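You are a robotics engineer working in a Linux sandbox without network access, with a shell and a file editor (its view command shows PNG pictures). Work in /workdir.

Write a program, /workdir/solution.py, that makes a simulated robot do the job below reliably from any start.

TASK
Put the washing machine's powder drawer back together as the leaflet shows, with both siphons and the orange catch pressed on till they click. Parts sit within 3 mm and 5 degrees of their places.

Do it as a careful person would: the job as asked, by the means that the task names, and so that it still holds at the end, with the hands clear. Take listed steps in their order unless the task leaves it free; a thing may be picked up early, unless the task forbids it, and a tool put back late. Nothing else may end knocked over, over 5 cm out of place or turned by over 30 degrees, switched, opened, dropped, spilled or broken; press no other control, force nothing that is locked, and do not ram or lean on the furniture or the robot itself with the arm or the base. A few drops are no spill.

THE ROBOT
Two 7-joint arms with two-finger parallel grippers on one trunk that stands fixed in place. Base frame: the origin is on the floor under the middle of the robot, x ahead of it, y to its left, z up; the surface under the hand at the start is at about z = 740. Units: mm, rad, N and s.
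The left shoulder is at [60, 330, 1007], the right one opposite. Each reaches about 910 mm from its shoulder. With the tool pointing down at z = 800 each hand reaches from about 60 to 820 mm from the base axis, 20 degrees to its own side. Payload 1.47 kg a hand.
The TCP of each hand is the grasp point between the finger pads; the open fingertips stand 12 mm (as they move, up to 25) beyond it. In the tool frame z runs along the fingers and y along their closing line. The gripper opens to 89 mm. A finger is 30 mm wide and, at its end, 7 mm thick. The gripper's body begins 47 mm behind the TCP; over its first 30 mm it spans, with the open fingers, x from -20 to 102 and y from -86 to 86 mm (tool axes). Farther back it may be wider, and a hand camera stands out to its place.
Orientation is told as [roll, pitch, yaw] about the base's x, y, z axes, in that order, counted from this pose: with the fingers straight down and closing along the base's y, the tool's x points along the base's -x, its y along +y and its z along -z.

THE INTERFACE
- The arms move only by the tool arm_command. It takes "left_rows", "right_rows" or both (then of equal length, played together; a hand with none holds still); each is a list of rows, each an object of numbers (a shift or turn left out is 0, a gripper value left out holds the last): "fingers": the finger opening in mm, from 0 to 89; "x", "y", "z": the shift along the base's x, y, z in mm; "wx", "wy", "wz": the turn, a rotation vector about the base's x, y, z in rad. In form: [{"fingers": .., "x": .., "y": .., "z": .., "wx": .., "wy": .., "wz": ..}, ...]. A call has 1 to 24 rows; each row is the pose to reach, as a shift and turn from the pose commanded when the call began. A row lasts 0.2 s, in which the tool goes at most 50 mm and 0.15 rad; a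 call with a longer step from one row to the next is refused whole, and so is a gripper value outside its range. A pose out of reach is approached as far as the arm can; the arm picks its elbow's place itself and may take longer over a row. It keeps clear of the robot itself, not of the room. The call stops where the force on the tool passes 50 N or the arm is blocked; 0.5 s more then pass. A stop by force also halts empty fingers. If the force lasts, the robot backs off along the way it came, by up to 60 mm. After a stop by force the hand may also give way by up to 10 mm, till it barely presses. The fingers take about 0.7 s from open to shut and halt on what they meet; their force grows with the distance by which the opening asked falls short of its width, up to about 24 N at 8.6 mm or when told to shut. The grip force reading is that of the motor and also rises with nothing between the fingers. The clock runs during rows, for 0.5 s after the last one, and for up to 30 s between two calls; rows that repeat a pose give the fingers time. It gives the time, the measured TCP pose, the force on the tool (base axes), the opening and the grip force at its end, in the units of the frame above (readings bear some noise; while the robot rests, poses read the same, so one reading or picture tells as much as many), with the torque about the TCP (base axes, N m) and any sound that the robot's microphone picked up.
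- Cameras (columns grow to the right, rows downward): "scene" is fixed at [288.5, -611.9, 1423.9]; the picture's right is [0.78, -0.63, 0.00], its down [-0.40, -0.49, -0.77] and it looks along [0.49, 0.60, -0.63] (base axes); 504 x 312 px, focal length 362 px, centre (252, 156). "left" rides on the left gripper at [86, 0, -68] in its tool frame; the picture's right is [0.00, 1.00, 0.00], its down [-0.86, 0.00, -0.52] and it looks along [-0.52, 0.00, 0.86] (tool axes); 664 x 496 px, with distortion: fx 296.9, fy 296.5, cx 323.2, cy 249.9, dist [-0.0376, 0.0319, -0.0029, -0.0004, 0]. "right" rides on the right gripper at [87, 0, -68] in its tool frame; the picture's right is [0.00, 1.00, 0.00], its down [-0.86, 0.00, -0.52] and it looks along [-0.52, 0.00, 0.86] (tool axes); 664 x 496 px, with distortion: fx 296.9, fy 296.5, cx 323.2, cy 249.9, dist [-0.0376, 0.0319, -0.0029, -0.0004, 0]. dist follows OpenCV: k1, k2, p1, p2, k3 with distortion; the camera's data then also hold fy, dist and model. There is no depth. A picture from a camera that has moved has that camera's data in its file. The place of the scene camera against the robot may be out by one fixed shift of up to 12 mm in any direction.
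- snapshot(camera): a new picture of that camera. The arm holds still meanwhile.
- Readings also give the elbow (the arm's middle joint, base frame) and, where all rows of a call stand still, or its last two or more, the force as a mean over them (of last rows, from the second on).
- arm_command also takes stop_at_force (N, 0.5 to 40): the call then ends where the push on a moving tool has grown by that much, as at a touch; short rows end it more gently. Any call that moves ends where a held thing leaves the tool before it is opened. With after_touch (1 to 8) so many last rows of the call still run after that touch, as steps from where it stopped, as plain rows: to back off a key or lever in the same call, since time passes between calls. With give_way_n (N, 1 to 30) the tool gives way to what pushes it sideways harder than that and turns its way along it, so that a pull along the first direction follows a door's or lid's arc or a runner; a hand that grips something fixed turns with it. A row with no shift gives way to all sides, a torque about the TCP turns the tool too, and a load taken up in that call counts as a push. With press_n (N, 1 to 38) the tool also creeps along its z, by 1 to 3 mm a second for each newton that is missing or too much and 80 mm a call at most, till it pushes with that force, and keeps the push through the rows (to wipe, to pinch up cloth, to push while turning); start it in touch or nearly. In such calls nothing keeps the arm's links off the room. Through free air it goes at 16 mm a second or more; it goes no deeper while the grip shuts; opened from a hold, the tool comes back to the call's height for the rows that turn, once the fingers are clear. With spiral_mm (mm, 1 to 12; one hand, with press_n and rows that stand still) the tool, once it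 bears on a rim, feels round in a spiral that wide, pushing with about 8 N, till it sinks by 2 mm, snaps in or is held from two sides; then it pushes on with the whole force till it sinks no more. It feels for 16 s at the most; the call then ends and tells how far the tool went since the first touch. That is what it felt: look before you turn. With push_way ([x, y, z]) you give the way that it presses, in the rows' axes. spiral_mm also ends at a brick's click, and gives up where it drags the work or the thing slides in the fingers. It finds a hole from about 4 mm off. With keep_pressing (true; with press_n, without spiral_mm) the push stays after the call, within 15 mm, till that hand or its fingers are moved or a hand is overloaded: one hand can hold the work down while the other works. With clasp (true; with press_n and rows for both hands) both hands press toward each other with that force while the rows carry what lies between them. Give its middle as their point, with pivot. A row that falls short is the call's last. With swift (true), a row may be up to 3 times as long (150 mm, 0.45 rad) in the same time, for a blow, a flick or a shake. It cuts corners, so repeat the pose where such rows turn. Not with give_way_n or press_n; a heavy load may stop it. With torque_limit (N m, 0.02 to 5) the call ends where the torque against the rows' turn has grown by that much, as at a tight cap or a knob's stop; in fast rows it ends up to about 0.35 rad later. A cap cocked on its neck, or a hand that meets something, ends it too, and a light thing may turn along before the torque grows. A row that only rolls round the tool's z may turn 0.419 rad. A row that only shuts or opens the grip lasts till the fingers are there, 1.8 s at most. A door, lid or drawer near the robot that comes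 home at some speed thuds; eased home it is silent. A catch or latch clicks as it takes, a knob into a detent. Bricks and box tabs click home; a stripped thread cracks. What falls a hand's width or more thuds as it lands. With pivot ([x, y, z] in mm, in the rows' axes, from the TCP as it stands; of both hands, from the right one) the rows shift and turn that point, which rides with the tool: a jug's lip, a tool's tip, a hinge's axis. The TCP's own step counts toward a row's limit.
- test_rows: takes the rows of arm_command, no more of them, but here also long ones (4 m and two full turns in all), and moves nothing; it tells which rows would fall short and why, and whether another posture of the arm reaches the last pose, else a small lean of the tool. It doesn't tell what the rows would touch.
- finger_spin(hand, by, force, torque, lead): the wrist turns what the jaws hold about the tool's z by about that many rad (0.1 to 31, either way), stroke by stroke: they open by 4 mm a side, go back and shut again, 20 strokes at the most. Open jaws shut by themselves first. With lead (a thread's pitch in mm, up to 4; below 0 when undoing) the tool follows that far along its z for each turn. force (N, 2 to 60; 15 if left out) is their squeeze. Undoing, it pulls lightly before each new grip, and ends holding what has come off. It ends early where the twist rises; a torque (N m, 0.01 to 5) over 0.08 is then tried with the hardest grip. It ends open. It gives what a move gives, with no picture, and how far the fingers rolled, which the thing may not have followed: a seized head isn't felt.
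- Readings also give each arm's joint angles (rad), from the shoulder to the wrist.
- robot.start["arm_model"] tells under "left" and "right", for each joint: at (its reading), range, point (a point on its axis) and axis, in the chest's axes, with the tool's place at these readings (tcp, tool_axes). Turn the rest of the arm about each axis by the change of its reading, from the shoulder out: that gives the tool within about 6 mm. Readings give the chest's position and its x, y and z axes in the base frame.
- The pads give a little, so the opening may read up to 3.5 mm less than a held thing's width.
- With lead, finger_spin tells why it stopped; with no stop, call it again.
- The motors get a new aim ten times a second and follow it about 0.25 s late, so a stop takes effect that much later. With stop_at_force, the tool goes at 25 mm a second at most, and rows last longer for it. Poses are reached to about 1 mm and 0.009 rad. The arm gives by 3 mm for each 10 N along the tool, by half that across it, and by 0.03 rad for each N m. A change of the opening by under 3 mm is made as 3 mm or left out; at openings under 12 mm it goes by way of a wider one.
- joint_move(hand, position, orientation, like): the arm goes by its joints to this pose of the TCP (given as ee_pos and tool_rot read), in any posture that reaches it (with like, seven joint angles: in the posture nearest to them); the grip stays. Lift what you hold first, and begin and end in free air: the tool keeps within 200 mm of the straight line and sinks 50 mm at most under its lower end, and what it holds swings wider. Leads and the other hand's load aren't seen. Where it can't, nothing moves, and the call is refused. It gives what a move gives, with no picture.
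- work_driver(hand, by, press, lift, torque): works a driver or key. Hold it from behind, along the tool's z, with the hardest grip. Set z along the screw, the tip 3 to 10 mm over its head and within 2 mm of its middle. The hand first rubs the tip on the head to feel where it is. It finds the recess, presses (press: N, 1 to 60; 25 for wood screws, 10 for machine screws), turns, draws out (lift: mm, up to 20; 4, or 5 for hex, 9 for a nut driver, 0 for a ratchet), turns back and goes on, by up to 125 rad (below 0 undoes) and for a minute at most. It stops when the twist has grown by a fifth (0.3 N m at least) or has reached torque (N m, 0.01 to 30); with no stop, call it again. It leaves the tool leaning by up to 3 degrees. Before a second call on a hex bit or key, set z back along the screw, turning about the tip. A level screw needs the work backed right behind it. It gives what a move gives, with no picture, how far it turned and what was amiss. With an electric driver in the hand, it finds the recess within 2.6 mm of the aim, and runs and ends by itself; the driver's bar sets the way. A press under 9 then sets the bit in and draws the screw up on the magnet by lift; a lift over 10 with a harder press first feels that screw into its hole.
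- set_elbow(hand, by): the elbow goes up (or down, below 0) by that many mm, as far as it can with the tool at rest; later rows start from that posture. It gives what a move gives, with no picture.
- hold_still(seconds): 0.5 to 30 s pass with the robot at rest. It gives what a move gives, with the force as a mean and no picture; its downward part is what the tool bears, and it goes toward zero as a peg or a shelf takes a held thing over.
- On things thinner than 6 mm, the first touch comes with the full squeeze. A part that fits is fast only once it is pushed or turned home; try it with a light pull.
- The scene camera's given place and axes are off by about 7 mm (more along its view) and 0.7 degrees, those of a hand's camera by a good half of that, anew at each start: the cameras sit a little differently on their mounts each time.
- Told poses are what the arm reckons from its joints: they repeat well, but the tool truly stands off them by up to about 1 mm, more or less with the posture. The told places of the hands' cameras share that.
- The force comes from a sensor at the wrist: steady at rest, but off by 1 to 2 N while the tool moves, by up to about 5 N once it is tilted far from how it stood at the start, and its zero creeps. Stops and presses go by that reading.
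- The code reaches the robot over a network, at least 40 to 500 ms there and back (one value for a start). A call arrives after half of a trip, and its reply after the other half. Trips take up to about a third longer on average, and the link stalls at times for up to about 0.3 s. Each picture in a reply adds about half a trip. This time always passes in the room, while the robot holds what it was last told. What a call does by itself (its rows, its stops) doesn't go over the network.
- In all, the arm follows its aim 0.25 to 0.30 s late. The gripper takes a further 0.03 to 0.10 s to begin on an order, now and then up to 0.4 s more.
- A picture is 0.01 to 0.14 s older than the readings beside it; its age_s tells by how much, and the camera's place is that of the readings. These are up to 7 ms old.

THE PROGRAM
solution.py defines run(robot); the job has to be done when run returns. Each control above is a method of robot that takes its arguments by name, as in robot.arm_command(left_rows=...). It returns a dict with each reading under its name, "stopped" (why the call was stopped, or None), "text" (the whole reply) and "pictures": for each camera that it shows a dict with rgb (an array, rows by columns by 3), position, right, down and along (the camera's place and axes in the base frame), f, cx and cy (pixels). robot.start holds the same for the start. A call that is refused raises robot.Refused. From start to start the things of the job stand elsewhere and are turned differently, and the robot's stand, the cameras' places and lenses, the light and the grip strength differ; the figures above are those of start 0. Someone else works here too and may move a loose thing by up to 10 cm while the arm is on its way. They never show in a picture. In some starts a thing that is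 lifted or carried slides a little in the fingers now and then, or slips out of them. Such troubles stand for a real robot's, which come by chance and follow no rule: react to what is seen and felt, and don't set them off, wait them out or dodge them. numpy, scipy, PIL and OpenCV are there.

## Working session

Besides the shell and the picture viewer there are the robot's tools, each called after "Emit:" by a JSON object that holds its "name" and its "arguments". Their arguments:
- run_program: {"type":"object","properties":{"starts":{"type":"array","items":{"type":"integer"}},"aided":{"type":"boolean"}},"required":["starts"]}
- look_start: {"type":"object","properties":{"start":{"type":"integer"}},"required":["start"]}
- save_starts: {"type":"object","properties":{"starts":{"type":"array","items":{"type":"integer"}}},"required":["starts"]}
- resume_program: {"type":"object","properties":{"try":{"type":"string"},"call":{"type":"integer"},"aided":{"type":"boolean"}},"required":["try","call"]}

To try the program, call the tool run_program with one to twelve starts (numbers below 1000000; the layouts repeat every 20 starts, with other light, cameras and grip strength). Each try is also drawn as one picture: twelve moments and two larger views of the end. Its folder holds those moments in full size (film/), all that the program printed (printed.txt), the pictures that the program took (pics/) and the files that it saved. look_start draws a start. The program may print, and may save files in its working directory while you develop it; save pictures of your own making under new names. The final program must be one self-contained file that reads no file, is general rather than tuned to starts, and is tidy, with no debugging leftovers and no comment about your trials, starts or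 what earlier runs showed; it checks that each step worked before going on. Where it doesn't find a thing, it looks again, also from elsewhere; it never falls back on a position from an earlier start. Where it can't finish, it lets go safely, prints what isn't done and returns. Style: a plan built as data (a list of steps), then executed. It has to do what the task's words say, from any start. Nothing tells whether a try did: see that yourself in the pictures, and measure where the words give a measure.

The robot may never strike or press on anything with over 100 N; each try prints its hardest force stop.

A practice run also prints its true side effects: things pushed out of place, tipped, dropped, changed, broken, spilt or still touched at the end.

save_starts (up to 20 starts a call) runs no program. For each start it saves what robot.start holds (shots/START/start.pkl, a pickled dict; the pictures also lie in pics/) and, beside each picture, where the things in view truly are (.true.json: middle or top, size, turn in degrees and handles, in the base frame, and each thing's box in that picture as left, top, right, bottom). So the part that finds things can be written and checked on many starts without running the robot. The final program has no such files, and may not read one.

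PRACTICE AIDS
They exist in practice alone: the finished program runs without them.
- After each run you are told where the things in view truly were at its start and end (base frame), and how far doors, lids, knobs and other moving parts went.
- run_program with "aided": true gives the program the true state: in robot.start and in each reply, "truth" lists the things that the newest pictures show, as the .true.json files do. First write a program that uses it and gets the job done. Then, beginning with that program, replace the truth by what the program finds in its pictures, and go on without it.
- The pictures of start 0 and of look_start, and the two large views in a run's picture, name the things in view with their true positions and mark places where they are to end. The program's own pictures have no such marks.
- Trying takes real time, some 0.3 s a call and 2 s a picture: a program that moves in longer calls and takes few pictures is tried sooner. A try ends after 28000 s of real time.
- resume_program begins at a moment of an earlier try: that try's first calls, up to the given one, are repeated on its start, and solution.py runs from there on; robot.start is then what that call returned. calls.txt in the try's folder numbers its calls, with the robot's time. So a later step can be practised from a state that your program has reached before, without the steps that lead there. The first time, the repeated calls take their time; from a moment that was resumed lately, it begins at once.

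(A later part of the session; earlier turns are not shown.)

```bash
cd /workdir && cat src/40_parts.py src/50_workplace.py
```

```text
# ---------------------------------------------------------------- the things, their places and how to hold them

# G is the tool's pose in the thing's frame; the fingers come with opening and close on width.
GRIP = np.dtype([("G", float, (4, 4)), ("width", float), ("opening", float), ("cost", float)])


@dataclass(eq=False)
class Thing:
    name: str
    shape: Shape
    colour: str
    symmetry: int = 1        # how many turns about its z leave it looking the same
    pinches: tuple = ()      # boxes of it whose opposite faces can be squeezed, each as (axis, *box)
    leeways: tuple = (16, 8)  # how much wider than those the fingers may come
    clicks: bool = False     # it has a socket underneath, by which it snaps onto a post
    stance: np.ndarray = field(default_factory=pose)  # how it stands on a level top
    faces_work: bool = False  # its back, along its y, is turned away from the drawer
    T: np.ndarray = None     # its pose when last known
    lost: bool = True        # it is no longer thought to be there
    vague: bool = True       # it has yet to be made out from close by
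    sought: bool = False     # it has been looked for in vain
    pieces: list = field(default_factory=list)    # the parts fitted into it
    views: list = field(default_factory=list)     # the latest close views of it
    failures: list = field(default_factory=list)  # the grips by which it could not be taken

    @property
    def centre(self):
        return apply(self.T, self.shape.middle)

    @cached_property
    def twins(self):
        return spin(turns(self.symmetry))

    def apart(self, T, other):
        """How far any corner is from its place in the other pose."""
        corners = self.shape.bounds
        return norm(apply(inv(other) @ T @ self.twins, corners) - corners, axis=2).max(1).min()

    @cached_property
    def mistaken_for(self):
        """The turns about its middle that leave its outer size much the same."""
        size, middle, flips = np.ptp(self.shape.bounds, axis=0), pose(self.shape.middle), [np.eye(4)]
        for flip in middle @ pose(turn=Rotation.create_group("O").as_rotvec()) @ inv(middle):
            if np.allclose(np.abs(flip[:3, :3]) @ size, size, rtol=0.22) and min(self.apart(flip, f) for f in flips) > 1:
                flips.append(flip)
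        return np.array(flips)[1:]

    def covers(self, points, margin=0.0):
        """Which points lie over or under it."""
        if self.lost:
            return np.zeros(len(points), bool)
        return (np.abs(apply(inv(self.T), points) - self.shape.middle) < self.shape.hull.halves + margin)[:, :2].all(1)

    def assemble(self, bare_shape, pieces):
        """Takes the pieces into its outline, which changes where it can be gripped."""
        self.shape, self.pieces = bare_shape, pieces
        for piece in pieces:
            self.shape = self.shape.plus(piece.shape, piece.place)
        vars(self).pop("grips", None)

    def levelled(self, T):
        """The pose with one of the thing's axes made upright, where it nearly is."""
        axis = T[:3, np.abs(T[2, :3]).argmax()]
        turn, middle = np.cross(axis, (0, 0, np.sign(axis[2]))), pose(apply(T, self.shape.middle))
        return middle @ pose(turn=turn) @ inv(middle) @ T if norm(turn) < 0.05 else T

    @cached_property
    def grips(self):
        grips = np.array([grip for axis, *box in self.pinches for grip in self.grips_on(axis, box)], GRIP)
        deeper = grips["G"] @ shift(z=1.2)
        grips = grips[for_grips(grips, lambda solid, k: self.shape.gaps(solid, deeper[k]), spare=3) > 0.1]
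        turned = np.tile(grips, self.symmetry if self.symmetry > 2 else 1)
        turned["G"] = (self.twins[:len(turned) // len(grips), None] @ grips["G"]).reshape(-1, 4, 4)
        return turned

    def grips_on(self, axis, box):
        """The fingers come from all round the closing axis, more or less deep and to one side."""
        lo, hi = np.reshape(box, (3, 2)).T
        width, middle, axes = hi[axis] - lo[axis], (lo + hi) / 2, np.eye(3)
        face = np.array(list(product(*([middle[k]] if k == axis else np.linspace(lo[k], hi[k], 15) for k in range(3)))))
        for frame in facing(axes[(axis + 1) % 3], axes[(axis + 2) % 3], middle) @ spin(turns(24), 1):
            x, _, z = apply(inv(frame), face).T
            steps = int((x.max() + 6) / 9)
            for aside, bite in product(np.arange(-steps, steps + 1) * 9, (3.4, 5, 7, 9.5, 13, 17)):
                under = np.abs(x - aside) < 14
                tip = z[under].min() + bite
                touch = under & (z < tip)
                cost = (110 / bite + 20 / (1 + norm(face[touch].std(0))) + 0.5 * abs(x[touch].mean() - aside)
                        + 0.15 * norm(face[touch].mean(0) - self.shape.middle) + 0.1 * abs(aside))
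                G = frame @ shift(aside, 0, tip - tip_depth(width))
                for turned, leeway in product((G, G * (-1, -1, 1, 1)), self.leeways):
                    yield turned, width, min(width + leeway, 89), cost + 60 / leeway


@dataclass(eq=False)
class Part(Thing):
    """Its origin is under its middle as it stands in the drawer, and its axes are the drawer's."""
    tray: Thing = None
    place: tuple = ()      # its origin in the drawer's frame
    entry: float = 50.0    # the height of its origin where it first meets the drawer
    lead: float = 0.0      # how far along x it keeps from its place till it is past there
    lies_on: tuple = ()    # the axes about which it can be tipped onto a side
    stands: bool = True    # it can be left standing without a holder
    presses: int = 0       # how often it has been pressed where it sits
    clicked: bool = False
    fitted: bool = False

    def rests(self, level, tipped):
        """Its poses on a level top: standing or, if tipped, on a side."""
        sides = [spin(side * np.pi / 2, axis) for axis in self.lies_on for side in (-1, 1)]
        poses = (np.reshape(sides, (-1, 1, 4, 4)) @ self.twins[:12]).reshape(-1, 4, 4) if tipped else np.eye(4)[None]
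        poses = poses @ pose(-self.shape.middle)
        return shift(z=level - self.shape.lowest(poses) + 0.3) @ poses


def for_grips(grips, function, spare=0):
    """Gathers function(the gripper's solid, index) over each set of grips with the same finger openings."""
    results = np.zeros(len(grips))
    for width, opening in set(zip(grips["width"], grips["opening"])):
        index = np.flatnonzero((grips["width"] == width) & (grips["opening"] == opening))
        results[index] = function(gripper(width + spare, opening), index)
    return results


def with_cost(grips, extra):
    """Those grips that are still possible after an extra cost, the best first."""
    grips = grips.copy()
    grips["cost"] += extra
    return grips[cheapest(grips["cost"])]


def cheapest(costs, count=None):
    """The indices of the lowest finite costs, in order."""
    order = np.argsort(costs, axis=None)[:count]
    return np.unravel_index(order[np.isfinite(costs.flat[order])], costs.shape)


def shortlist(costs, count):
    """The indices of so many finite costs: the lowest, and the others ever more thinly as they rise."""
    order = cheapest(costs.ravel())[0]
    if len(order) > count:
        even = np.arange(count)
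        order = order[even + ((len(order) - count) * (even / count) ** 3).astype(int)]
    return np.unravel_index(order, costs.shape)


def make_drawer():
    bare_walls = ((-85, -63.5), (15, -63.5), (85, -63.5), (90, 0), (90, 63.5), (-93, 63.5))
    pinches = [(1, x - 1, x + 1, y - 1.25, y + 1.25, 40, 49.7) for x, y in bare_walls]
    return Thing("powder drawer", drawer_shape(), "grey", pinches=pinches, leeways=(34,))


def make_trays():
    return [Thing("blue tray", tray_shape(110, [(x, 45, 5.5, 33.2, 18) for x in (-70, 0)]), "pale blue"),
            Thing("teal tray", tray_shape(120, [(65, 0, 13.85, 88.9, 12)]), "teal")]


def make_bystanders():
    """The things that are only to be kept clear of, each with the room it is given."""
    leaflet = Thing("leaflet", Sketch(8).block(-210, 210, 0, 3, 0, 297).shape(), "paper",
                    stance=spin(-0.47, 0), faces_work=True)
    tub = Thing("tub", Sketch(6).block(-145, 145, -110, 110, 0, 90, r=15, wall=5, floor=4).shape(), "teal", 2)
    return {leaflet: Solid([(-235, 235, -20, 60, 0, 315)]), tub: Solid([(-165, 165, -130, 130, 0, 115)])}


def make_parts(blue_tray, teal_tray):
    """The parts in the leaflet's order."""
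    plate = dict(symmetry=2, tray=blue_tray, lies_on=(1,), stands=False, pinches=(
        (0, -2, 2, -11, 11, 30, 61.4), (0, -2, 2, -29, 29, 8, 43.8), (1, -2, 2, -29.5, 29.5, 1, 43.5),
        (1, -2, 2, -11.3, 11.3, 45, 61), (2, -2, 2, 13, 29, 0.4, 43.8), (2, -2, 2, -29, -13, 0.4, 43.8),
        (2, -2, 2, -2, 2, 0.4, 61.4)))
    siphon = dict(symmetry=24, tray=blue_tray, lies_on=(1,), entry=40, clicks=True, pinches=(
        (1, -1, 1, -10.5, 10.5, 0.3, 37.5), (2, -7, 7, -7, 7, 0.3, 37.5)))
    return [
        Part("lane divider", plate_shape(), "grey", place=(-5, LANE_Y, 4), **plate),
        Part("liquid gate", plate_shape(notch=7.2), "blue", place=(-30, -LANE_Y, 4), **plate),
        Part("softener siphon", siphon_shape(), "blue", place=(40, LANE_Y, 8), **siphon),
        Part("bleach siphon", siphon_shape(), "green", place=(-60, LANE_Y, 8), **siphon),
        Part("dosing insert", insert_shape(), "green", 2, tray=teal_tray, place=(94, -LANE_Y, 4), lead=-2, lies_on=(0, 1),
             pinches=((0, -2, 2, -12, 12, 40, 63.1), (0, -27.45, 27.45, -24, 24, 1, 39.7),
                      (1, -23, 23, -29.2, 29.2, 1, 39.7), (1, -2, 2, -12.4, 12.4, 41, 63))),
        Part("softener lid", lid_shape(), "purple", 2, tray=teal_tray, place=(67, LANE_Y, 42.3),
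             pinches=((0, -14.5, 14.5, -1, 1, 11, 24), (1, -1, 1, -14.5, 14.5, 11, 24), (1, -54, 54, -31.5, 31.5, 8, 10.8))),
        Part("release catch", catch_shape(), "orange", 2, tray=blue_tray, place=(-112, 0, 50), entry=58, lies_on=(0, 1),
             clicks=True, pinches=[(axis, -10.05, 10.05, -12, 12, 0, 13.5) for axis in range(3)]),
        Part("drawer front", front_shape(), "grey", tray=teal_tray, place=(135.7, 0, 1.5), lead=0.5, lies_on=(1,),
             stands=False, pinches=((0, -1.7, 10, -83, 83, 2, 70.8), (2, -1.7, 10, -83, 83, 0.2, 72))),
    ]


# ---------------------------------------------------------------- looking about and getting about

LIKELY, SURE = 0.45, 0.58  # scores of sightings
NEARBY = (2.5, 2.5, 1.5, 0.02, 0.02, 0.06)  # how far a part may be from where it was last seen
CLEAR_Z = TABLE_Z + 77     # above everything loose, wherever it stands
SAG = 15                   # how far a carried part may slide down in the fingers unnoticed
PARKING_SPACE = Solid([(-200, 150, -130, 130, -340, 50)])


class Workplace:
    """What the robot knows of the things on the table, and how it comes to know it."""

    def __init__(self, robot):
        self.robot, self.hands = robot, [Hand(robot, "left"), Hand(robot, "right")]
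        self.drawer, self.trays, self.bystanders = make_drawer(), make_trays(), make_bystanders()
        self.parts = make_parts(*self.trays)
        self.overviews, self.drawer_then, self.random = [], None, np.random.default_rng(0)

    @property
    def things(self):
        return [self.drawer, *self.trays, *(part for part in self.parts if not part.fitted)]

    def goal(self, part):
        return self.drawer.T @ pose(part.place)

    def count_in(self, part, fitted=True):
        """From now on the part is a piece of the drawer, or else a thing of its own again."""
        part.fitted, part.T = fitted, self.goal(part)
        self.drawer.assemble(drawer_shape(), [piece for piece in self.parts if piece.fitted])

    def other(self, hand):
        return self.hands[hand is self.hands[0]]

    def holder(self, thing):
        return next((hand for hand in self.hands if hand.load is thing), None)

    def known(self, *but):
        return [(thing.T, thing.shape) for thing in self.things if not thing.lost and thing not in but]

    def obstacles(self, *but):
        return self.known(*but) + [(thing.T, room) for thing, room in self.bystanders.items() if not thing.lost]

    def arm(self, hand):
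        return [(hand.T, hand.solid), (hand.forearm_pose(hand.T), FOREARM)]

    def surroundings(self, hand, *but):
        """What is in a hand's way while the other one is parked."""
        return self.obstacles(*but) + [(self.parking(self.other(hand)), PARKING_SPACE)]

    def room(self, hand, poses, fingers=None):
        """At each pose of the tool: the least gap round the arm and its load, and the height of their lowest point."""
        obstacles = self.obstacles(hand.load) + self.arm(self.other(hand))
        solid = hand.solid if fingers is None else gripper(round(hand.opening), fingers)
        moving = [(solid, poses), (FOREARM, hand.forearm_pose(poses))]
        if hand.load:
            moving += [(hand.load.shape, shift(z=-sag) @ poses @ inv(hand.grip["G"])) for sag in (0, SAG)]
        return (np.min([clearance(solid, at, obstacles) for solid, at in moving], 0),
                np.min([solid.lowest(at) for solid, at in moving], 0))

    # ---- moving through free air

    def route(self, hand, *targets, fingers=None):
        """Waypoints to the last target: up as far as is needed, across, and down. None where there is no way."""
        height = TABLE_Z
        while height < TABLE_Z + 420:
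            start, *rest = (hand.raised(T, height) for T in (hand.T, *targets))
            gap, lowest = self.room(hand, np.concatenate([[start], hand.path(rest, 20, 0.15, start)[0]]), fingers)
            if gap.min() > 8 and lowest.min() > CLEAR_Z - 1:
                waypoints = [start, *rest, targets[-1]]
                lean = max(lean_of(T @ DOWN) for T in waypoints)
                return waypoints if lean < 0.35 or hand.can_follow(waypoints) else None
            height = max(height, min(T[2, 3] for T in (start, *rest))) + max(CLEAR_Z - lowest.min(), 0 if gap.min() > 8 else 12)
        return None

    def travel(self, hand, *targets, fingers=None):
        """Goes to the last target by way of the others. Returns whether there was a way."""
        waypoints = self.route(hand, *targets, fingers=fingers)
        if waypoints:
            if fingers is not None and hand.solid.lowest(hand.T) < CLEAR_Z - 1:
                hand.go(waypoints[0])
            stop = hand.move(*waypoints, fingers=fingers, rest=1)
            if stop and stop != OUT_OF_REACH:
                raise Trouble(f"the {hand.name} hand stopped: {stop}")
        return bool(waypoints) and not stop

    def parking(self, hand):
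        y = np.mean([tray.T[1, 3] for tray in self.trays]) + 420 * hand.side
        return shift(560, y, 1000) @ spin(np.pi) @ DOWN

    def is_parked(self, hand):
        return norm(hand.T - self.parking(hand)) < 40

    def park(self, hand):
        wound = hand.wound
        if not self.is_parked(hand) and not self.travel(hand, self.parking(hand)):
            hand.move(hand.raised(hand.T, 1100))
            hand.unfold(self.parking(hand))
        elif (wound or hand.wound) and not hand.load:
            hand.unfold(self.parking(hand))

    def make_way(self, hand):
        """Parks the other hand, and unwinds this one's arm where it needs that."""
        self.park(self.other(hand))
        if hand.wound and not hand.load:
            self.park(hand)

    def call(self, spot):
        """The free hand best placed for a spot; the other one makes way."""
        hand = min((hand for hand in self.hands if not hand.load),
                   key=lambda hand: norm((spot - hand.shoulder)[:2]) + 90 * self.is_parked(hand))
        self.make_way(hand)
        return hand

    # ---- taking pictures

    def look(self, hand):
        view, other = hand.look(), self.other(hand)
        view.screens += [(other.T, Solid(finger_boxes(other.opening, margin=1))), *self.arm(other)]
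        return view

    def look_at(self, hand, points, distance, count, *but):
        """Views of the points from directions that differ and in which little hides them."""
        centre, views, other = points.mean(0), [], self.other(hand)
        farther, yaw, slant = np.array(list(product((0, 45, 110), turns(16), (0.2, 0.5, 0.8)))).T
        poses = hand.aimed(centre, distance + farther, yaw, slant)
        eyes = (poses @ hand.mount)[:, :3, 3]
        cost = 0.4 * hand.strain(poses) + 0.3 * farther + 25 * np.abs(slant - 0.55) + self.random.uniform(0, 3, len(poses))
        gap, lowest = self.room(hand, poses, 89)
        cost[(gap < 18) | (lowest < CLEAR_Z)] = np.inf
        screens = [(inv(T), solid) for T, solid in self.known(*but) + self.arm(other)]
        for k in np.flatnonzero(np.isfinite(cost)):
            cost[k] += 70 * np.any([solid.hides(apply(M, eyes[k]), apply(M, points)) for M, solid in screens], 0).mean()
        while len(views) < count:
            k = np.argmin(cost + 3 * np.abs(hand.unwrapped_yaw(poses) - hand.yaw))
            if np.isinf(cost[k]):
                break
            cost[k] = np.inf
            if self.travel(hand, poses[k], fingers=89):
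                views.append(self.look(hand))
                angle = norm(unit(eyes - centre) - unit(eyes[k] - centre), axis=1)
                cost += 70 * np.exp(-(angle / 0.6) ** 2)
        return views

    def look_closely(self, hand, thing, count):
        points = apply(thing.T, thing.shape.filling)
        points += thing.centre - points.mean(0)
        return self.look_at(hand, points, 160 + 0.45 * thing.shape.radius, count, thing)

    def on_wood(self, points):
        """Which points of the table's plane the overviews show as bare table, or hide behind the drawer."""
        bare = np.zeros(len(points), bool)
        for view in self.overviews:
            light, wood = view.image[..., 1], view.masks["wood"]
            wood = wood & (light > 0.6 * np.median(light[wood]))
            bare |= view.shows(points) & (view.at(wood, points) | ~view.shows(points, [self.drawer_then]))
        return bare

    # ---- finding things

    def survey(self):
        """Finds the drawer, the trays and what stands about, from high above."""
        jitter = self.random.uniform(-60, 60, 3) * (1, 1, 0) if self.overviews else 0
        free, batches = [hand for hand in self.hands if not hand.load], []
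        for hand in self.hands:
            hand.go(hand.raised(hand.T, 1110))
        for hand in free:
            spots = np.array([(x, 210 * hand.side, TABLE_Z) for x in (430, 610, 790)]) + jitter
            poses = hand.aimed(spots, (460, 460, 540), np.full(3, np.pi), np.array((0.25, 0.25, -0.4)))
            hand.unfold(poses[0])
            batches.append([])
            for T in poses:
                hand.go(hand.raised(T, 0), fingers=89, rest=1)
                batches[-1].append(self.look(hand))
            hand.go(poses[0])
        self.overviews = sum(batches, [])
        for thing in (self.drawer, *self.trays, *self.bystanders):
            if thing.lost and not self.find_standing(thing, batches) and thing not in self.bystanders:
                raise Trouble(f"the {thing.name} is not to be seen")
        self.drawer_then = self.drawer.T, self.drawer.shape.hull

    def find_standing(self, thing, batches):
        region = (200, -780, TABLE_Z), (1120, 780, TABLE_Z + thing.shape.bounds[:, 2].max())
        rest = shift(z=[TABLE_Z]) @ thing.stance
        sighting = max((find(thing, views, region, self.known(thing), rest) for views in batches), key=evidence)
        if thing.faces_work and (self.drawer.centre - sighting.T[:3, 3]) @ heading(yaw_of(sighting.T) + np.pi / 2) > 0:
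            sighting.T = sighting.T @ inv(thing.stance) @ spin(np.pi) @ thing.stance
        return self.accept(thing, sighting, 0.34)

    def accept(self, thing, sighting, least=LIKELY):
        thing.lost = sighting.score < least or sighting.count < 50
        if not thing.lost:
            thing.T, thing.sought = self.settled(thing, sighting.T), False
        return not thing.lost

    def settled(self, thing, T):
        """The pose made level, and flush with the table or the floor under it, where it nearly is so."""
        if thing not in self.parts:
            return shift(*T[:2, 3], TABLE_Z) @ spin(yaw_of(T)) @ thing.stance
        T = thing.levelled(T)
        on_floor = any(under.covers(apply(T, [thing.shape.middle]))[0] for under in (self.drawer, *self.trays))
        on_table = not self.drawer.covers(apply(T, thing.shape.points), 3).any()
        gap = thing.shape.lowest(T) - (TRAY_Z if on_floor else TABLE_Z) - 0.2
        return shift(z=-gap) @ T if np.abs(T[2, :3]).max() > 0.9999 and abs(gap) < 2.5 and (on_floor or on_table) else T

    def calibrate(self, hand):
        """Finds how the hand's camera sits on its mount, by looking at the drawer from all round."""
        self.make_way(hand)
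        drawer = self.drawer
        views = self.look_closely(hand, drawer, 5)
        if not self.accept(drawer, calibrate(hand, drawer.shape, self.settled(drawer, drawer.T), views, self.known(drawer)), 0.52):
            hand.mount_error = np.eye(4)
            raise Trouble("the drawer is not where it was put")

    def take_stock(self, tray):
        """Finds the parts that stand on a tray."""
        views = self.look_at(self.call(tray.centre), apply(tray.T, tray.shape.bounds), 270, 3, tray)
        self.square_up(tray, views)
        corners = apply(tray.T, tray.shape.bounds)
        for part in sorted((part for part in self.parts if part.tray is tray), key=lambda part: part.colour == "grey"):
            region = corners.min(0), corners.max(0) + (0, 0, 60)
            part.vague = not self.accept(part, find(part, views, region, self.known(part), shift(z=[TRAY_Z])), SURE)
            if part.lost:
                part.T = tray.T
        self.square_up(tray, views)

    def square_up(self, tray, views):
        """Tells which way round a tray lies, by what shows of its holders and by the parts they would run through."""
        def merit(sighting):
            return evidence(sighting) * footing(tray.shape, sighting.T[None], known, 2)[0]

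        known = self.known(tray)
        sightings = (refit(tray, T, views, (8, 8, 0.5, 0.002, 0.002, 0.04), known) for T in tray.T @ spin(turns(4)))
        if not self.accept(tray, max(sightings, key=merit), 0.38):
            raise Trouble(f"the {tray.name} has been moved")

    def update(self, views, *but):
        """Corrects the poses of the things that the views show well, and notes which are gone."""
        for thing in self.things:
            if thing.lost or thing in but or self.holder(thing):
                continue
            known, points = self.known(thing), apply(thing.T, thing.shape.lifted[::7])
            near = [view for view in views if norm(view.camera[:3, 3] - thing.centre) < 290 + thing.shape.radius / 2]
            shown = [view for view in near if view.shows(points, known).mean() > 0.4]
            if shown:
                sighting = refit(thing, thing.T, shown, (2, 2, 0.7, 0.004, 0.004, 2 / thing.shape.radius), known)
                if sighting.count > 60 and not 0.3 < sighting.score < (LIKELY if sighting.count > 600 else SURE):
                    self.accept(thing, sighting)
        for thing in (self.drawer, *self.trays):
            if thing.lost:
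                raise Trouble(f"the {thing.name} has been moved")

    def seek(self, part, views, centre, reach):
        """The best sighting of a part, lying anyhow, within reach of a centre."""
        region = (*(centre[:2] - reach), TABLE_Z), (*(centre[:2] + reach), TABLE_Z + 110)
        rests = np.concatenate([part.rests(level, tipped) for level in (TABLE_Z, TRAY_Z) for tipped in (False, True)])
        sightings = [find(part, views, region, self.known(part), rests, tumbled=True)]
        if norm((self.goal(part)[:3, 3] - centre)[:2]) < reach:
            sightings.append(refit(part, self.goal(part), views, NEARBY, self.known(part)))
        return max(sightings, key=evidence)

    def examine(self, part):
        """Makes a part out from close by, where it is thought to be. Returns whether it is there."""
        part.views = views = self.look_closely(self.call(part.centre), part, 3 if part.vague else 2)
        self.update(views, part)
        sighting = refit(part, part.T, views, NEARBY, self.known(part))
        if views and (part.vague or sighting.score < SURE):
            sighting = max(sighting, self.seek(part, views, part.centre, part.shape.radius + 20), key=evidence)
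        part.vague = not self.accept(part, sighting)
        return not part.lost

    def locate(self, part, areas=12):
        """Examines a part; where it is not as last known, seeks it ever farther from there."""
        if not part.lost and self.examine(part):
            return True
        last = np.array([*part.centre[:2], TABLE_Z + 20])
        others = np.array(list(product((400, 590, 780), np.arange(-600, 601, 200), [TABLE_Z + 20])))
        for centre in [last, last, *others[np.argsort(norm(others - last, axis=1))]][:areas]:
            views = self.look_at(self.call(centre), centre + 70 * heading(turns(8)), 270, 3)
            self.update(views, part)
            part.vague = True
            if views and self.accept(part, self.seek(part, views, centre, 130), 0.35) and self.examine(part):
                return True
        part.T, part.sought = pose(last - part.shape.middle), True
        return False
```

```bash
cd /workdir && cat src/60_choices.py
```

```text
# ---------------------------------------------------------------- choosing grips and where to take them

STANDOFF = 40  # how far back along the tool a hand starts to reach for a thing


@dataclass
class Way:
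    """What to do with a part that is held by a grip: fit it, set it down or hand it over at a target."""
    cost: float
    grip: np.void
    action: str
    target: np.ndarray
    next_grip: np.void = None


class Planner(Workplace):
    """Chooses among the grips by reach, by room, and by how near they bring a part to its place."""

    def crowding(self, hand, tools, grips, obstacles):
        """The cost of coming to each of these poses among the obstacles; infinite where the hand doesn't fit."""
        gap = clearance(FOREARM, hand.forearm_pose(tools), obstacles) - 10
        for back, up in ((0, 0), (15, 0), (STANDOFF, 0), (STANDOFF, 35)):
            left = np.flatnonzero(gap > 0.3)
            poses = shift(z=up) @ tools[left] @ shift(z=-back)
            gap[left] = np.minimum(gap[left], for_grips(grips[left], lambda solid, k: clearance(solid, poses[k], obstacles)))
        return np.where(gap > 0.3, 30 / (1 + gap.clip(0)), np.inf)

    def picks(self, hand, thing, max_lean=0.9):
        """The grips by which a hand can take a thing from where it is."""
        tools = thing.T @ thing.grips["G"]
        clear = for_grips(thing.grips, lambda solid, k: solid.lowest(tools[k])) > TABLE_Z + 0.3
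        grips = with_cost(thing.grips[clear], hand.strain(tools[clear], max_lean))
        grips = grips[shortlist(grips["cost"], 6000)]
        for failure in thing.failures:
            grips["cost"] += 40 * (norm((grips["G"] - failure["G"]) * (25, 25, 25, 1), axis=(1, 2)) < 15)
        return with_cost(grips, self.crowding(hand, thing.T @ grips["G"], grips, self.surroundings(hand, thing)))

    def placings(self, hand, part, grips, action, targets, extra=0.0, max_lean=1.15):
        """The ways to bring a part to one of the targets, which differ in place and yaw; the best first."""
        if not len(targets):
            return []
        tools = targets[0] @ grips["G"]
        lowest = for_grips(grips, lambda solid, k: solid.lowest(tools[k])) - part.shape.lowest(targets[0])
        grips = grips[(lean_of(tools @ DOWN) < max_lean) & (lowest > 0)]
        grips = grips[shortlist(grips["cost"], 1000)]
        tools = targets @ grips["G"][:, None]
        cost = grips["cost"][:, None] + extra + hand.strain(tools, max_lean)
        i, j = shortlist(cost, 4000)
        cost = cost[i, j] + self.crowding(hand, tools[i, j], grips[i], self.surroundings(hand, part))
        return [Way(cost[k], grips[i[k]], action, targets[j[k]]) for k in cheapest(cost)[0]]

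    def fittings(self, hand, part, grips):
        return self.placings(hand, part, grips, "insert", self.goal(part) @ part.twins, max_lean=0.55)

    def spots(self, part):
        """A few free places on the table and the trays, with the cost of each."""
        spots = np.array(list(product(np.arange(360, 800, 20), np.arange(-560, 561, 20), [TABLE_Z])))
        for tray in self.trays:
            spots[tray.covers(spots), 2] = TRAY_Z
        round_about = spots[:, None] + 60 * heading(turns(6))
        spots = spots[(spots[:, 2] == TRAY_Z) | self.on_wood(round_about.reshape(-1, 3)).reshape(-1, 6).all(1)]
        edges = [apply(thing.T, thing.shape.points) for thing in (*self.things, *self.bystanders)
                 if not thing.lost and thing is not part]
        free = cKDTree(np.vstack(edges)[:, :2]).query(spots[:, :2])[0] - part.shape.radius
        cost = np.where(free > 10, (55 - free).clip(0) + 0.06 * norm(spots - part.centre, axis=1), np.inf)
        cost += 0.1 * (norm(spots - self.drawer.centre, axis=1) - 200).clip(0)
        chosen = []
        for k in cheapest(cost)[0]:
            if len(chosen) < 10 and all(norm(spots[k] - spots[other]) > 85 for other in chosen):
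                chosen.append(k)
        return spots[chosen], cost[chosen]

    def restings(self, hand, part, grips, rest):
        """The ways to leave a part on a free place, in the pose that rest has over the origin but for its yaw."""
        spots, costs = self.spots(part)
        targets = (pose(spots)[:, None] @ spin(turns(12)) @ rest).reshape(-1, 4, 4)
        return self.placings(hand, part, grips, "set_down", targets, costs.repeat(12) + self.random.uniform(60, 66, len(targets)))

    def standings(self, hand, part, grips):
        return self.restings(hand, part, grips, part.rests(0, tipped=False)) if part.stands else []

    def handovers(self, giver, part, grips):
        """The ways to pass a part to the other hand, by a grip with which that one can fit it or stand it up."""
        taker, grips = self.other(giver), grips[shortlist(grips["cost"], 1000)]
        seconds = with_cost(part.grips, 40 * lean_of(part.grips["G"] @ DOWN))
        onward = self.fittings(taker, part, seconds) + self.standings(taker, part, seconds)
        best = {way.grip["G"].tobytes(): way for way in reversed(onward)}
        seconds = np.array([way.grip for way in best.values()], GRIP)
        angle = np.arccos((grips["G"][:, :3, 2] @ seconds["G"][:, :3, 2].T).clip(-1, 1))
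        cost = grips["cost"][:, None] + [way.cost for way in best.values()] + 25 * np.abs(angle - 1.6)
        i, j = shortlist(np.where((angle > 0.9) & (angle < 2.2), cost, np.inf), 20000)
        firsts, seconds, gap = grips[i], seconds[j], np.inf
        for back in (0, 20):
            between = inv(firsts["G"]) @ seconds["G"] @ shift(z=-back)
            gap = np.minimum(gap, for_grips(firsts, lambda first, k: for_grips(
                seconds[k], lambda second, m: first.gaps(second, between[k][m]))))
        cost = np.where(gap > 4, cost[i, j] + 100 / gap.clip(1), np.inf)
        k, = shortlist(cost, 400)
        firsts, seconds, cost = firsts[k], seconds[k], cost[k]

        spots, costs = self.spots(part)
        spots, costs = np.vstack([spots, self.drawer.centre + (0, 0, 10)]), np.append(costs, 70)
        a, b = firsts["G"][:, :3, 2], seconds["G"][:, :3, 2]
        across = heading(-giver.side * np.pi / 2 + np.linspace(-0.8, 0.8, 5))
        meetings = pose(spots + (0, 0, 75 + part.shape.radius))[:, None] @ facing(np.array([0, 0, -1.0]), across)
        targets = meetings.reshape(-1, 4, 4) @ inv(facing(a + b, a - b, part.shape.middle))[:, None]
        giving, taking = targets @ firsts["G"][:, None], targets @ seconds["G"][:, None]
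        cost = cost[:, None] + costs.repeat(5) + (giver.strain(giving, 1.15) + taker.strain(taking, 1.15)) / 2
        i, j = shortlist(cost, 1500)
        obstacles = self.obstacles(part)
        cost = (cost[i, j] + self.crowding(giver, giving[i, j], firsts[i], obstacles)
                + self.crowding(taker, taking[i, j], seconds[i], obstacles))
        return [Way(cost[k] + 40, firsts[i[k]], "hand_over", targets[i[k], j[k]], seconds[i[k]]) for k in cheapest(cost)[0]]

    def ways(self, hand, part, grips):
        """The ways to go on with a part, by the most direct means that these grips allow."""
        means = self.fittings, self.standings, self.handovers
        return next(filter(None, (means(hand, part, grips) for means in means)), []) if len(grips) else []

    def first_grips(self, part):
        """Hands and grips to take a part by, the best first; at worst such as can only move it to a freer place."""
        options = []
        for hand in self.hands:
            grips = self.picks(hand, part)
            options += [(way.cost, hand, way.grip) for way in self.ways(hand, part, grips)[:60:10]]
            options += [(grip["cost"] + 1000, hand, grip) for grip in grips[:30:10]]
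        return [option[1:] for option in sorted(options, key=lambda option: option[0])]

    def loosening(self, hand, part):
        """A short level move of a part, in the base frame, to where there is more room to grip it."""
        start, frame, merits = part.T, pose(part.centre) @ spin(yaw_of(self.drawer.T)), []
        steps = self.random.uniform(-1, 1, (2, 1000, 3)) ** 5 * [[(45, 45, 0)], [(0, 0, 1.2)]]
        sweeps = np.array([frame @ pose(*(share * steps)) @ inv(frame) for share in np.linspace(0, 1, 5)])
        gaps = np.array([clearance(part.shape, shift(z=3) @ moves @ start, self.obstacles(part)) for moves in sweeps])
        overlap = (gaps[0].clip(None, 0) - gaps).clip(0).max(0)
        moves = sweeps[-1][np.argsort(40 * overlap - norm(steps[0], axis=1))[:72:3]]
        for move in moves:
            part.T = move @ start
            merits.append(len(self.picks(hand, part)))
        part.T = start
        return moves[np.argmax(merits)]

    def berth(self):
        """A pose for the drawer on bare table between the trays, its rail toward the teal one, that both hands reach."""
        blue, teal = (tray.centre for tray in self.trays)
        middle, side = (blue + teal) / 2, np.sign(teal[1] - blue[1])
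        x, y = np.array(list(product(np.arange(400, 700, 10), middle[1] + np.arange(-60, 61, 10)))).T
        berths, outline = shift(x, y, TABLE_Z) @ spin(side * np.pi / 2), Solid([(-125, 146, -75, 75, 0, 70)])
        gap = np.min([solid.gaps(outline, inv(T) @ berths) for T, solid in self.obstacles(self.drawer)], 0)
        corners = apply(berths, outline.bounds * (1.1, 1.4, 0))
        cost = 0.15 * np.hypot(x - middle[0] + 100, y - middle[1]) + (45 - gap).clip(0)
        cost += 200 * (1 - self.on_wood(corners.reshape(-1, 3)).reshape(len(x), -1).mean(1))
        for hand, end in product(self.hands, (-112, 136)):
            short = 45 - hand.spare_reach(berths @ shift(end, 0, 110) @ DOWN)
            cost += short.clip(0) * (0.7 if hand.side * side * end > 0 else 0.15)
        return berths[np.argmin(np.where(gap > 6, cost, np.inf))]

    def slides(self, berth):
        """The ways to slide the drawer toward its berth, as (hand, grip, the drawer's poses); the best first."""
        drawer, options, t = self.drawer, [], np.linspace(0, 1, 17)
        obstacles = self.obstacles(drawer)
        way, turn = (berth - drawer.T)[:3, 3] * (1, 1, 0), wrap(yaw_of(berth) - yaw_of(drawer.T))
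        early, late = (2 * t).clip(0, 1), (2 * t - 1).clip(0, 1)
        picks = {hand: self.picks(hand, drawer, 0.3)[:600] for hand in self.hands}
        for share, (going, turning) in product((1, 0.5, 0), ((t, t), (early, late), (late, early))):
            poses = pose(drawer.T[:3, 3] + going[:, None] * way) @ spin(yaw_of(drawer.T) + share * turn * turning)
            gap = np.min([solid.gaps(drawer.shape.hull, inv(T) @ poses) for T, solid in obstacles], 0)
            detour = 150 * (1 - share) + 30 * (np.minimum(gap[0], 10) - gap).clip(0).max()
            for hand, grips in picks.items():
                tools = poses @ grips["G"][:, None]
                cost = grips["cost"] + hand.strain(tools).max(1) + detour
                cost[np.abs(np.diff(hand.wrist_roll(tools))).max(1) > 2] = np.inf
                cost += self.crowding(hand, tools[:, -1], grips, obstacles)
                options += [(cost[k], hand, grips[k], poses) for k in cheapest(cost, 2)[0]]
        return [option[1:] for option in sorted(options, key=lambda option: option[0])]
```

```bash
cd /workdir && cat src/70_job.py
```

```text
# ---------------------------------------------------------------- doing the job


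class Job(Planner):
    """The steps of the job. Each one checks its own work and raises Trouble where it has to be begun again."""

    berthed = None  # where the drawer was put

    def catch_up(self):
        """Finds whatever has been moved, and brings the drawer back within reach."""
        if any(thing.lost for thing in (self.drawer, *self.trays)):
            self.survey()
        if self.berthed is not None and self.drawer.apart(self.drawer.T, self.berthed) > 35:
            self.stage()

    def take(self, hand, thing, grip, slack=1.0):
        """Reaches for a thing, looks that it is still there, and grips it. Returns whether there was a way."""
        def tool(back):
            return hand.raised(thing.T @ grip["G"] @ shift(z=-back), 0)

        if not self.travel(hand, tool(STANDOFF), fingers=grip["opening"]):
            return False
        view, known = self.look(hand), self.known(thing)
        slacks = slack * np.array((1, 1, 0.7, 0.003, 0.003, 0.01))
        sighting = fit(thing.shape, thing.T, [view], slacks, known)
        if sighting.count > 80 and sighting.score < 0.4:
            thing.lost = not self.holder(thing)
            raise Trouble(f"the {thing.name} has moved")
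        views = [view for view in thing.views if view.hand is hand]
        if views:
            sighting = fit(thing.shape, thing.T, [*views, view], slacks, known, search=False)
        thing.T = sighting.T if self.holder(thing) else self.settled(thing, sighting.T)
        thing.views = []
        thing.failures.append(grip)
        if hand.move(tool(STANDOFF - 2), tool(0), step=4, rest=1, stop_at_force=6) and norm(hand.T - tool(0)) > 2.5:
            hand.move(tool(STANDOFF))
            thing.vague = True
            raise Trouble(f"the {hand.name} hand met something on its way to the {thing.name}")
        hand.close_on(thing, grip)
        return True

    def stage(self):
        """Slides the drawer to where both hands reach all of it."""
        berth = self.berth()
        for _ in range(4):
            if self.drawer.apart(self.drawer.T, berth) < 15:
                self.berthed = berth
                return
            for hand, grip, poses in self.slides(berth):
                if not hand.load:
                    self.make_way(hand)
                    if self.take(hand, self.drawer, grip, slack=7):
                        try:
                            hand.go(*(hand.T @ inv(poses[0] @ grip["G"]) @ poses[1:] @ grip["G"]), step=14, rest=1)
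                        finally:
                            hand.let_go()
                        self.drawer.failures.clear()
                        break
        raise Trouble("the drawer cannot be brought within reach")

    # ---- bringing a part to its place

    def install(self, part):
        for _ in range(24):
            if self.holder(part):
                self.deliver(self.holder(part), part)
            elif not self.locate(part):
                raise Trouble(f"the {part.name} is not to be seen")
            elif not self.in_place(part):
                self.pick_up(part)
            elif not part.clicks or part.clicked or (part.presses >= 3 and self.misfit(part)[0][2] < 0.9):
                return self.count_in(part)
            elif part.presses < 4:
                self.press(part)
            else:
                self.pick_up(part)
        raise Hopeless(f"the {part.name} does not go into its place")

    def in_place(self, part):
        """Whether it sits in its place or, where it has yet to click, just over it."""
        off, turn = self.misfit(part)
        if part.clicks:
            return norm(off) < (8 if part.clicked else 5) and turn < 0.2
        return norm(off) < 2.7 and turn < 0.075

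    def misfit(self, part):
        """How far a part's middle is from its place, and by what angle it is turned from it."""
        M = inv(self.goal(part)) @ part.T
        turn = lean_of(M) if part.symmetry > 2 else norm(turn_of(M @ part.twins), axis=1).min()
        return apply(M, part.shape.middle) - part.shape.middle, turn

    def pick_up(self, part):
        for other in self.things:
            if other.lost and not other.sought:
                self.locate(other, areas=2)
        for hand, grip in self.first_grips(part):
            self.make_way(hand)
            if self.take(hand, part, grip):
                part.clicked, part.presses = False, 0
                if hand.move(hand.raised(hand.T, hand.T[2, 3] + 25), step=4, stop_at_force=12):
                    hand.let_go()
                    part.vague = True
                    raise Trouble(f"the {part.name} is stuck")
                part.failures.pop()
                return
        self.drag(part)

    def drag(self, part):
        """Draws a part out of a place where no grip fits, under the shut fingertips."""
        hand = self.call(part.centre)
        move, part.vague = self.loosening(hand, part), True
        asides = np.concatenate([far * heading(turns(8)) for far in (0, 6, 12)])
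        top = (*part.centre[:2], apply(part.T, part.shape.points)[:, 2].max())
        self.touch(hand, part, top + asides, norm(asides, axis=1), move)
        hand.move(move @ hand.T, step=3, press_n=4, push_way=[0, 0, -1])
        hand.go(hand.raised(hand.T, CLEAR_Z + 30), step=8)

    def touch(self, hand, part, points, costs, move=np.eye(4)):
        """Sets the shut fingertips on the part, at the best one of these points from which they can make the move."""
        tools = (pose(points)[:, None] @ spin(turns(16) + yaw_of(self.drawer.T)) @ shift(z=tip_depth(0)) @ DOWN).reshape(-1, 4, 4)
        shut, obstacles = np.zeros(len(tools), GRIP), self.surroundings(hand, part)
        cost = sum(hand.strain(T) + self.crowding(hand, shift(z=1) @ T, shut, obstacles) for T in (tools, move @ tools))
        for tool in tools[cheapest(cost + np.repeat(costs, 16), 5)]:
            if self.travel(hand, shift(z=16) @ tool, fingers=0):
                return hand.move(shift(z=-12) @ tool, step=2, stop_at_force=4)
        raise Trouble(f"the {part.name} cannot be reached")

    def deliver(self, hand, part):
        """Takes a held part as near to its place as its grip allows."""
        hand.move(hand.T)
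        for way in self.ways(hand, part, np.array([hand.grip]))[:40:4]:
            self.make_way(hand)
            if getattr(self, way.action)(hand, part, way):
                return
        self.put_aside(hand)

    def put_aside(self, hand):
        """Sets the load down on a free place, just as it is held."""
        part = hand.load
        self.make_way(hand)
        lowest = min(part.shape.lowest(part.T), hand.solid.lowest(hand.T) - 1.5)
        for way in self.restings(hand, part, np.array([hand.grip]), shift(*-part.centre[:2], -lowest) @ part.T)[:40:4]:
            if self.set_down(hand, part, way):
                return
        self.lower_and_let_go(hand, hand.T[2, 3] - TABLE_Z)

    def set_down(self, hand, part, way):
        if not self.travel(hand, shift(z=14) @ way.target @ hand.grip["G"]):
            return False
        self.lower_and_let_go(hand, 22)
        return True

    def lower_and_let_go(self, hand, depth):
        part = hand.load
        hand.move(shift(z=-depth) @ hand.T, step=2, stop_at_force=3)
        hand.let_go()
        part.vague = True

    def regauge(self, hand, views):
        """Measures how the held part sits in the fingers, where it may have slid or swung."""
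        part, pads = hand.load, hand.T @ shift(z=tip_depth(hand.opening) - 6)
        straight, loose = (2.5, 0.7, 2.5, 0.003, 0.003, 0.003), (4, 0.7, 4, 0.02, 0.12, 0.02)
        swings = [(0, straight, 0), *((swing, loose, 26 + 20 * abs(swing)) for swing in np.linspace(-0.75, 0.75, 7))]
        trials, sag = [], pads[2, :3] * (-1, 0, -1)
        for slide, (swing, slack, doubt) in product((0, 8, 16, 24), swings):
            guess = moved(part.T, pads, np.append(slide * sag, (0, swing, 0)))
            trials.append((refit(part, guess, views, slack, self.known(part), frame=pads), doubt + 2 * slide))
        sighting, _ = max(trials, key=lambda trial: evidence(trial[0]) - trial[1] / part.shape.radius)
        if sighting.score > 0.35:
            hand.grip["G"] = inv(sighting.T) @ hand.T
            hand.arrive(hand.T, hand.yaw)
        return sighting.score > 0.35

    def hand_over(self, giver, part, way):
        taker = self.other(giver)
        if not self.travel(giver, way.target @ giver.grip["G"]):
            return False
        part.views = self.look_closely(taker, part, 2)
        self.regauge(giver, part.views)
        if part.apart(part.T, way.target) > 8:
            return True
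        if not self.take(taker, part, way.next_grip):
            return False
        part.failures.pop()
        giver.let_go()
        self.park(giver)
        return True

    def insert(self, hand, part, way):
        """Lowers a part into its place, by what both cameras see and by feel, and lets it go there."""
        twin = inv(self.goal(part)) @ way.target

        def tool(height, along=0.0, aside=0.0):
            return self.goal(part) @ shift(along, aside, height) @ twin @ hand.grip["G"]

        entry = part.entry - part.place[2]
        hover = max(part.entry, 50) + SAG + 8 - part.place[2]
        side = np.sign(apply(inv(self.drawer.T), part.centre)[1])
        beside = tool(hover, aside=side * 100 - part.place[1])
        if not self.travel(hand, *[beside] * int(hand.spare_reach(beside) > 10), tool(hover)):
            return False
        for _ in range(3):
            self.gauge(hand)
            if not np.isfinite(self.crowding(hand, tool(0)[None], np.array([hand.grip]), self.obstacles(part))[0]):
                break
            hand.go(tool(entry + 4, part.lead), step=6, rest=1)
            self.follow_drawer(self.look(hand), 0.7)
            snaps = hand.snaps
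            if self.lower(hand, part, tool):
                part.clicked = hand.snaps > snaps
                hand.let_go()
                part.T = self.goal(part)
                return True
            hand.go(hand.raised(hand.T, tool(hover)[2, 3]), tool(hover), step=6, rest=1)
        self.put_aside(hand)
        return True

    def follow_drawer(self, view, slack):
        drawer = self.drawer
        sighting = fit(drawer.shape, drawer.T, [view], slack * np.array((1, 1, 0.5, 0.002, 0.002, 0.007)), self.known(drawer))
        if sighting.score > 0.4:
            drawer.T = drawer.levelled(sighting.T)
        return sighting

    def gauge(self, hand):
        """Measures the drawer and the held part with the other hand's camera, from the side, and with this one's."""
        watcher, drawer = self.other(hand), self.drawer
        stances = product((285, 340), (1.05, 0.8), (0.35, -0.2))
        poses = (watcher.aimed(hand.load.centre, far, -watcher.side * (np.pi / 2 - off), slant) for far, slant, off in stances)
        for T in poses:
            if norm(T - watcher.T) < 12 or (np.isfinite(watcher.strain(T)) and self.room(watcher, T[None], 89)[0] > 15
                                            and self.travel(watcher, T, fingers=89)):
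                break
        side_view = self.look(watcher)
        sighting = self.follow_drawer(side_view, 4)
        if sighting.score < LIKELY:
            drawer.lost = True
            raise Trouble("the drawer has been moved")
        own_view = self.look(hand)
        self.follow_drawer(own_view, 1.2)
        side_view.told = drawer.T @ inv(sighting.T) @ side_view.told
        self.regauge(hand, [side_view, own_view])

    def lower(self, hand, part, tool):
        """Goes down gently; where the part meets a rim, feels round for the way in. Returns whether it went in."""
        def height():
            return (inv(self.goal(part)) @ part.T)[2, 3]

        entry = part.entry - part.place[2]
        for to, along, step in ((entry + 2, part.lead, 2), (entry - 9, part.lead, 1.5), (entry - 13, 0, 1.5), (4, 0, 4), (-5, 0, 1)):
            if -5 <= to < height() and hand.move(tool(to, along), step=step, stop_at_force=5):
                break
        for _ in range(2):
            if height() > 4.5:
                hand.move(hand.T, rest=2, press_n=10, spiral_mm=4, push_way=[0, 0, -1])
                if height() <= 4.5:
                    self.regauge(hand, [self.look(hand)])
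        return height() <= max(4.5, entry - 20)

    def press(self, part):
        """Presses a part home with the shut fingertips, and listens for its click."""
        hand = self.call(part.centre)
        snaps = hand.snaps
        self.touch(hand, part, apply(self.goal(part), [(0, 0, part.shape.bounds[:, 2].max())]), [0])
        hand.move(hand.T, rest=8, press_n=34, push_way=[0, 0, -1])
        part.clicked, part.presses = hand.snaps > snaps, part.presses + 1
        hand.go(shift(z=38) @ hand.T, step=8)

    # ---- the end

    def inspect(self):
        """Looks the whole drawer over, and sees to any part that is not where it was put."""
        views = self.look_closely(self.call(self.drawer.centre), self.drawer, 3)
        self.update(views)
        doubtful = [part for part in self.parts if not part.fitted]
        for part in (part for part in self.parts if part.fitted):
            self.count_in(part, False)
            sighting = refit(part, part.T, views, NEARBY, self.known(part))
            part.T = sighting.T
            if sighting.count < 100 or (sighting.score > 0.35 and self.in_place(part)):
                self.count_in(part)
            else:
                doubtful.append(part)
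        for part in sorted(doubtful, key=self.parts.index):
            self.install(part)

    def withdraw(self):
        for hand in self.hands:
            if hand.load:
                self.put_aside(hand)
        for hand in self.hands:
            self.park(hand)


# ---------------------------------------------------------------- the plan


@dataclass
class Step:
    name: str
    action: callable
    attempts: int = 4


def make_plan(job):
    return [
        Step("find the drawer and the trays", job.catch_up),
        Step("bring the drawer within reach", job.stage, 6),
        *(Step(f"calibrate the {hand.name} camera", partial(job.calibrate, hand)) for hand in job.hands),
        *(Step(f"find the parts on the {tray.name}", partial(job.take_stock, tray)) for tray in job.trays),
        *(Step(f"fit the {part.name}", partial(job.install, part), 14) for part in job.parts),
        Step("check the whole drawer", job.inspect, 8),
        Step("take the hands clear", job.withdraw),
    ]


def carry_out(job, step):
    for attempt in range(step.attempts):
        try:
            if attempt:
                job.catch_up()
            step.action()
            return True
        except (Trouble, job.robot.Refused) as trouble:
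            print(f"Trying to {step.name}: {trouble}")
            if isinstance(trouble, Hopeless):
                break
    return False


def run(robot):
    job = Job(robot)
    plan = make_plan(job)
    for number, step in enumerate(plan):
        if not carry_out(job, step):
            carry_out(job, plan[-1])
            print("Not done:", "; ".join(step.name for step in plan[number:]))
            return
    print("The drawer is back together.")
```

```bash
cd /workdir && ls runs/030_start208; sed -n 95,215p runs/030_start208/calls.txt | cut -c1-170
```

```text
calls.txt
film
film.png
pics
printed.txt
solution.py
95 253.2 s arm_command
96 253.2 s snapshot
97 258.4 s arm_command
98 258.4 s snapshot
99 260.6 s arm_command
100 260.6 s snapshot
101 267.2 s arm_command
102 267.2 s snapshot
103 271.8 s arm_command
104 271.9 s snapshot
105 277.0 s arm_command
106 277.1 s snapshot
107 284.6 s arm_command
108 284.6 s snapshot
109 289.2 s arm_command
110 289.2 s snapshot
111 294.4 s arm_command
112 294.4 s snapshot
113 301.7 s arm_command
114 301.8 s snapshot
115 306.3 s arm_command
116 306.4 s snapshot
117 309.7 s arm_command
118 309.8 s snapshot
119 311.9 s arm_command
120 313.9 s arm_command
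121 315.4 s joint_move
122 316.5 s arm_command
123 316.6 s snapshot
124 318.5 s arm_command
125 318.6 s snapshot
126 320.5 s arm_command
127 320.6 s snapshot
128 322.4 s arm_command
129 325.6 s joint_move
130 326.6 s arm_command
131 326.7 s snapshot
132 328.8 s arm_command
133 328.9 s snapshot
134 330.8 s arm_command
135 330.9 s snapshot
136 332.6 s arm_command
137 342.9 s arm_command
138 347.2 s arm_command
139 347.3 s snapshot
140 350.5 s arm_command
141 351.8 s arm_command
142 355.8 s arm_command
143 356.8 s arm_command
144 358.7 s arm_command
145 362.4 s arm_command
146 362.4 s snapshot
147 366.4 s arm_command
148 366.5 s snapshot
149 371.6 s arm_command
150 371.7 s snapshot
151 378.9 s arm_command
152 379.0 s snapshot
153 383.5 s arm_command
154 383.6 s snapshot
155 386.3 s arm_command
156 386.4 s snapshot
157 389.2 s arm_command
158 390.5 s arm_command
159 393.0 s joint_move
160 394.0 s arm_command
161 394.1 s snapshot
162 396.2 s arm_command
163 396.3 s snapshot
164 398.4 s arm_command
165 398.4 s snapshot
166 400.4 s arm_command
167 402.0 s joint_move
168 403.1 s arm_command
169 403.2 s snapshot
170 405.2 s arm_command
171 405.3 s snapshot
172 407.4 s arm_command
173 407.5 s snapshot
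174 409.4 s arm_command
175 419.5 s arm_command
176 422.4 s arm_command
177 422.5 s snapshot
178 426.5 s arm_command
179 426.6 s snapshot
180 431.7 s arm_command
181 431.8 s snapshot
182 439.0 s arm_command
183 439.1 s snapshot
184 443.6 s arm_command
185 443.7 s snapshot
186 447.0 s arm_command
187 447.1 s snapshot
188 454.4 s arm_command
189 454.5 s snapshot
190 458.4 s arm_command
191 458.5 s snapshot
192 463.6 s arm_command
193 463.7 s snapshot
194 471.1 s arm_command
195 471.2 s snapshot
196 475.7 s arm_command
197 475.8 s snapshot
198 479.1 s arm_command
199 479.2 s snapshot
200 486.5 s arm_command
201 486.6 s snapshot
202 490.5 s arm_command
203 490.6 s snapshot
204 495.7 s arm_command
205 495.9 s snapshot
206 503.2 s arm_command
207 503.3 s snapshot
208 507.8 s arm_command
209 507.9 s snapshot
210 511.2 s arm_command
211 511.2 s snapshot
212 520.1 s arm_command
```

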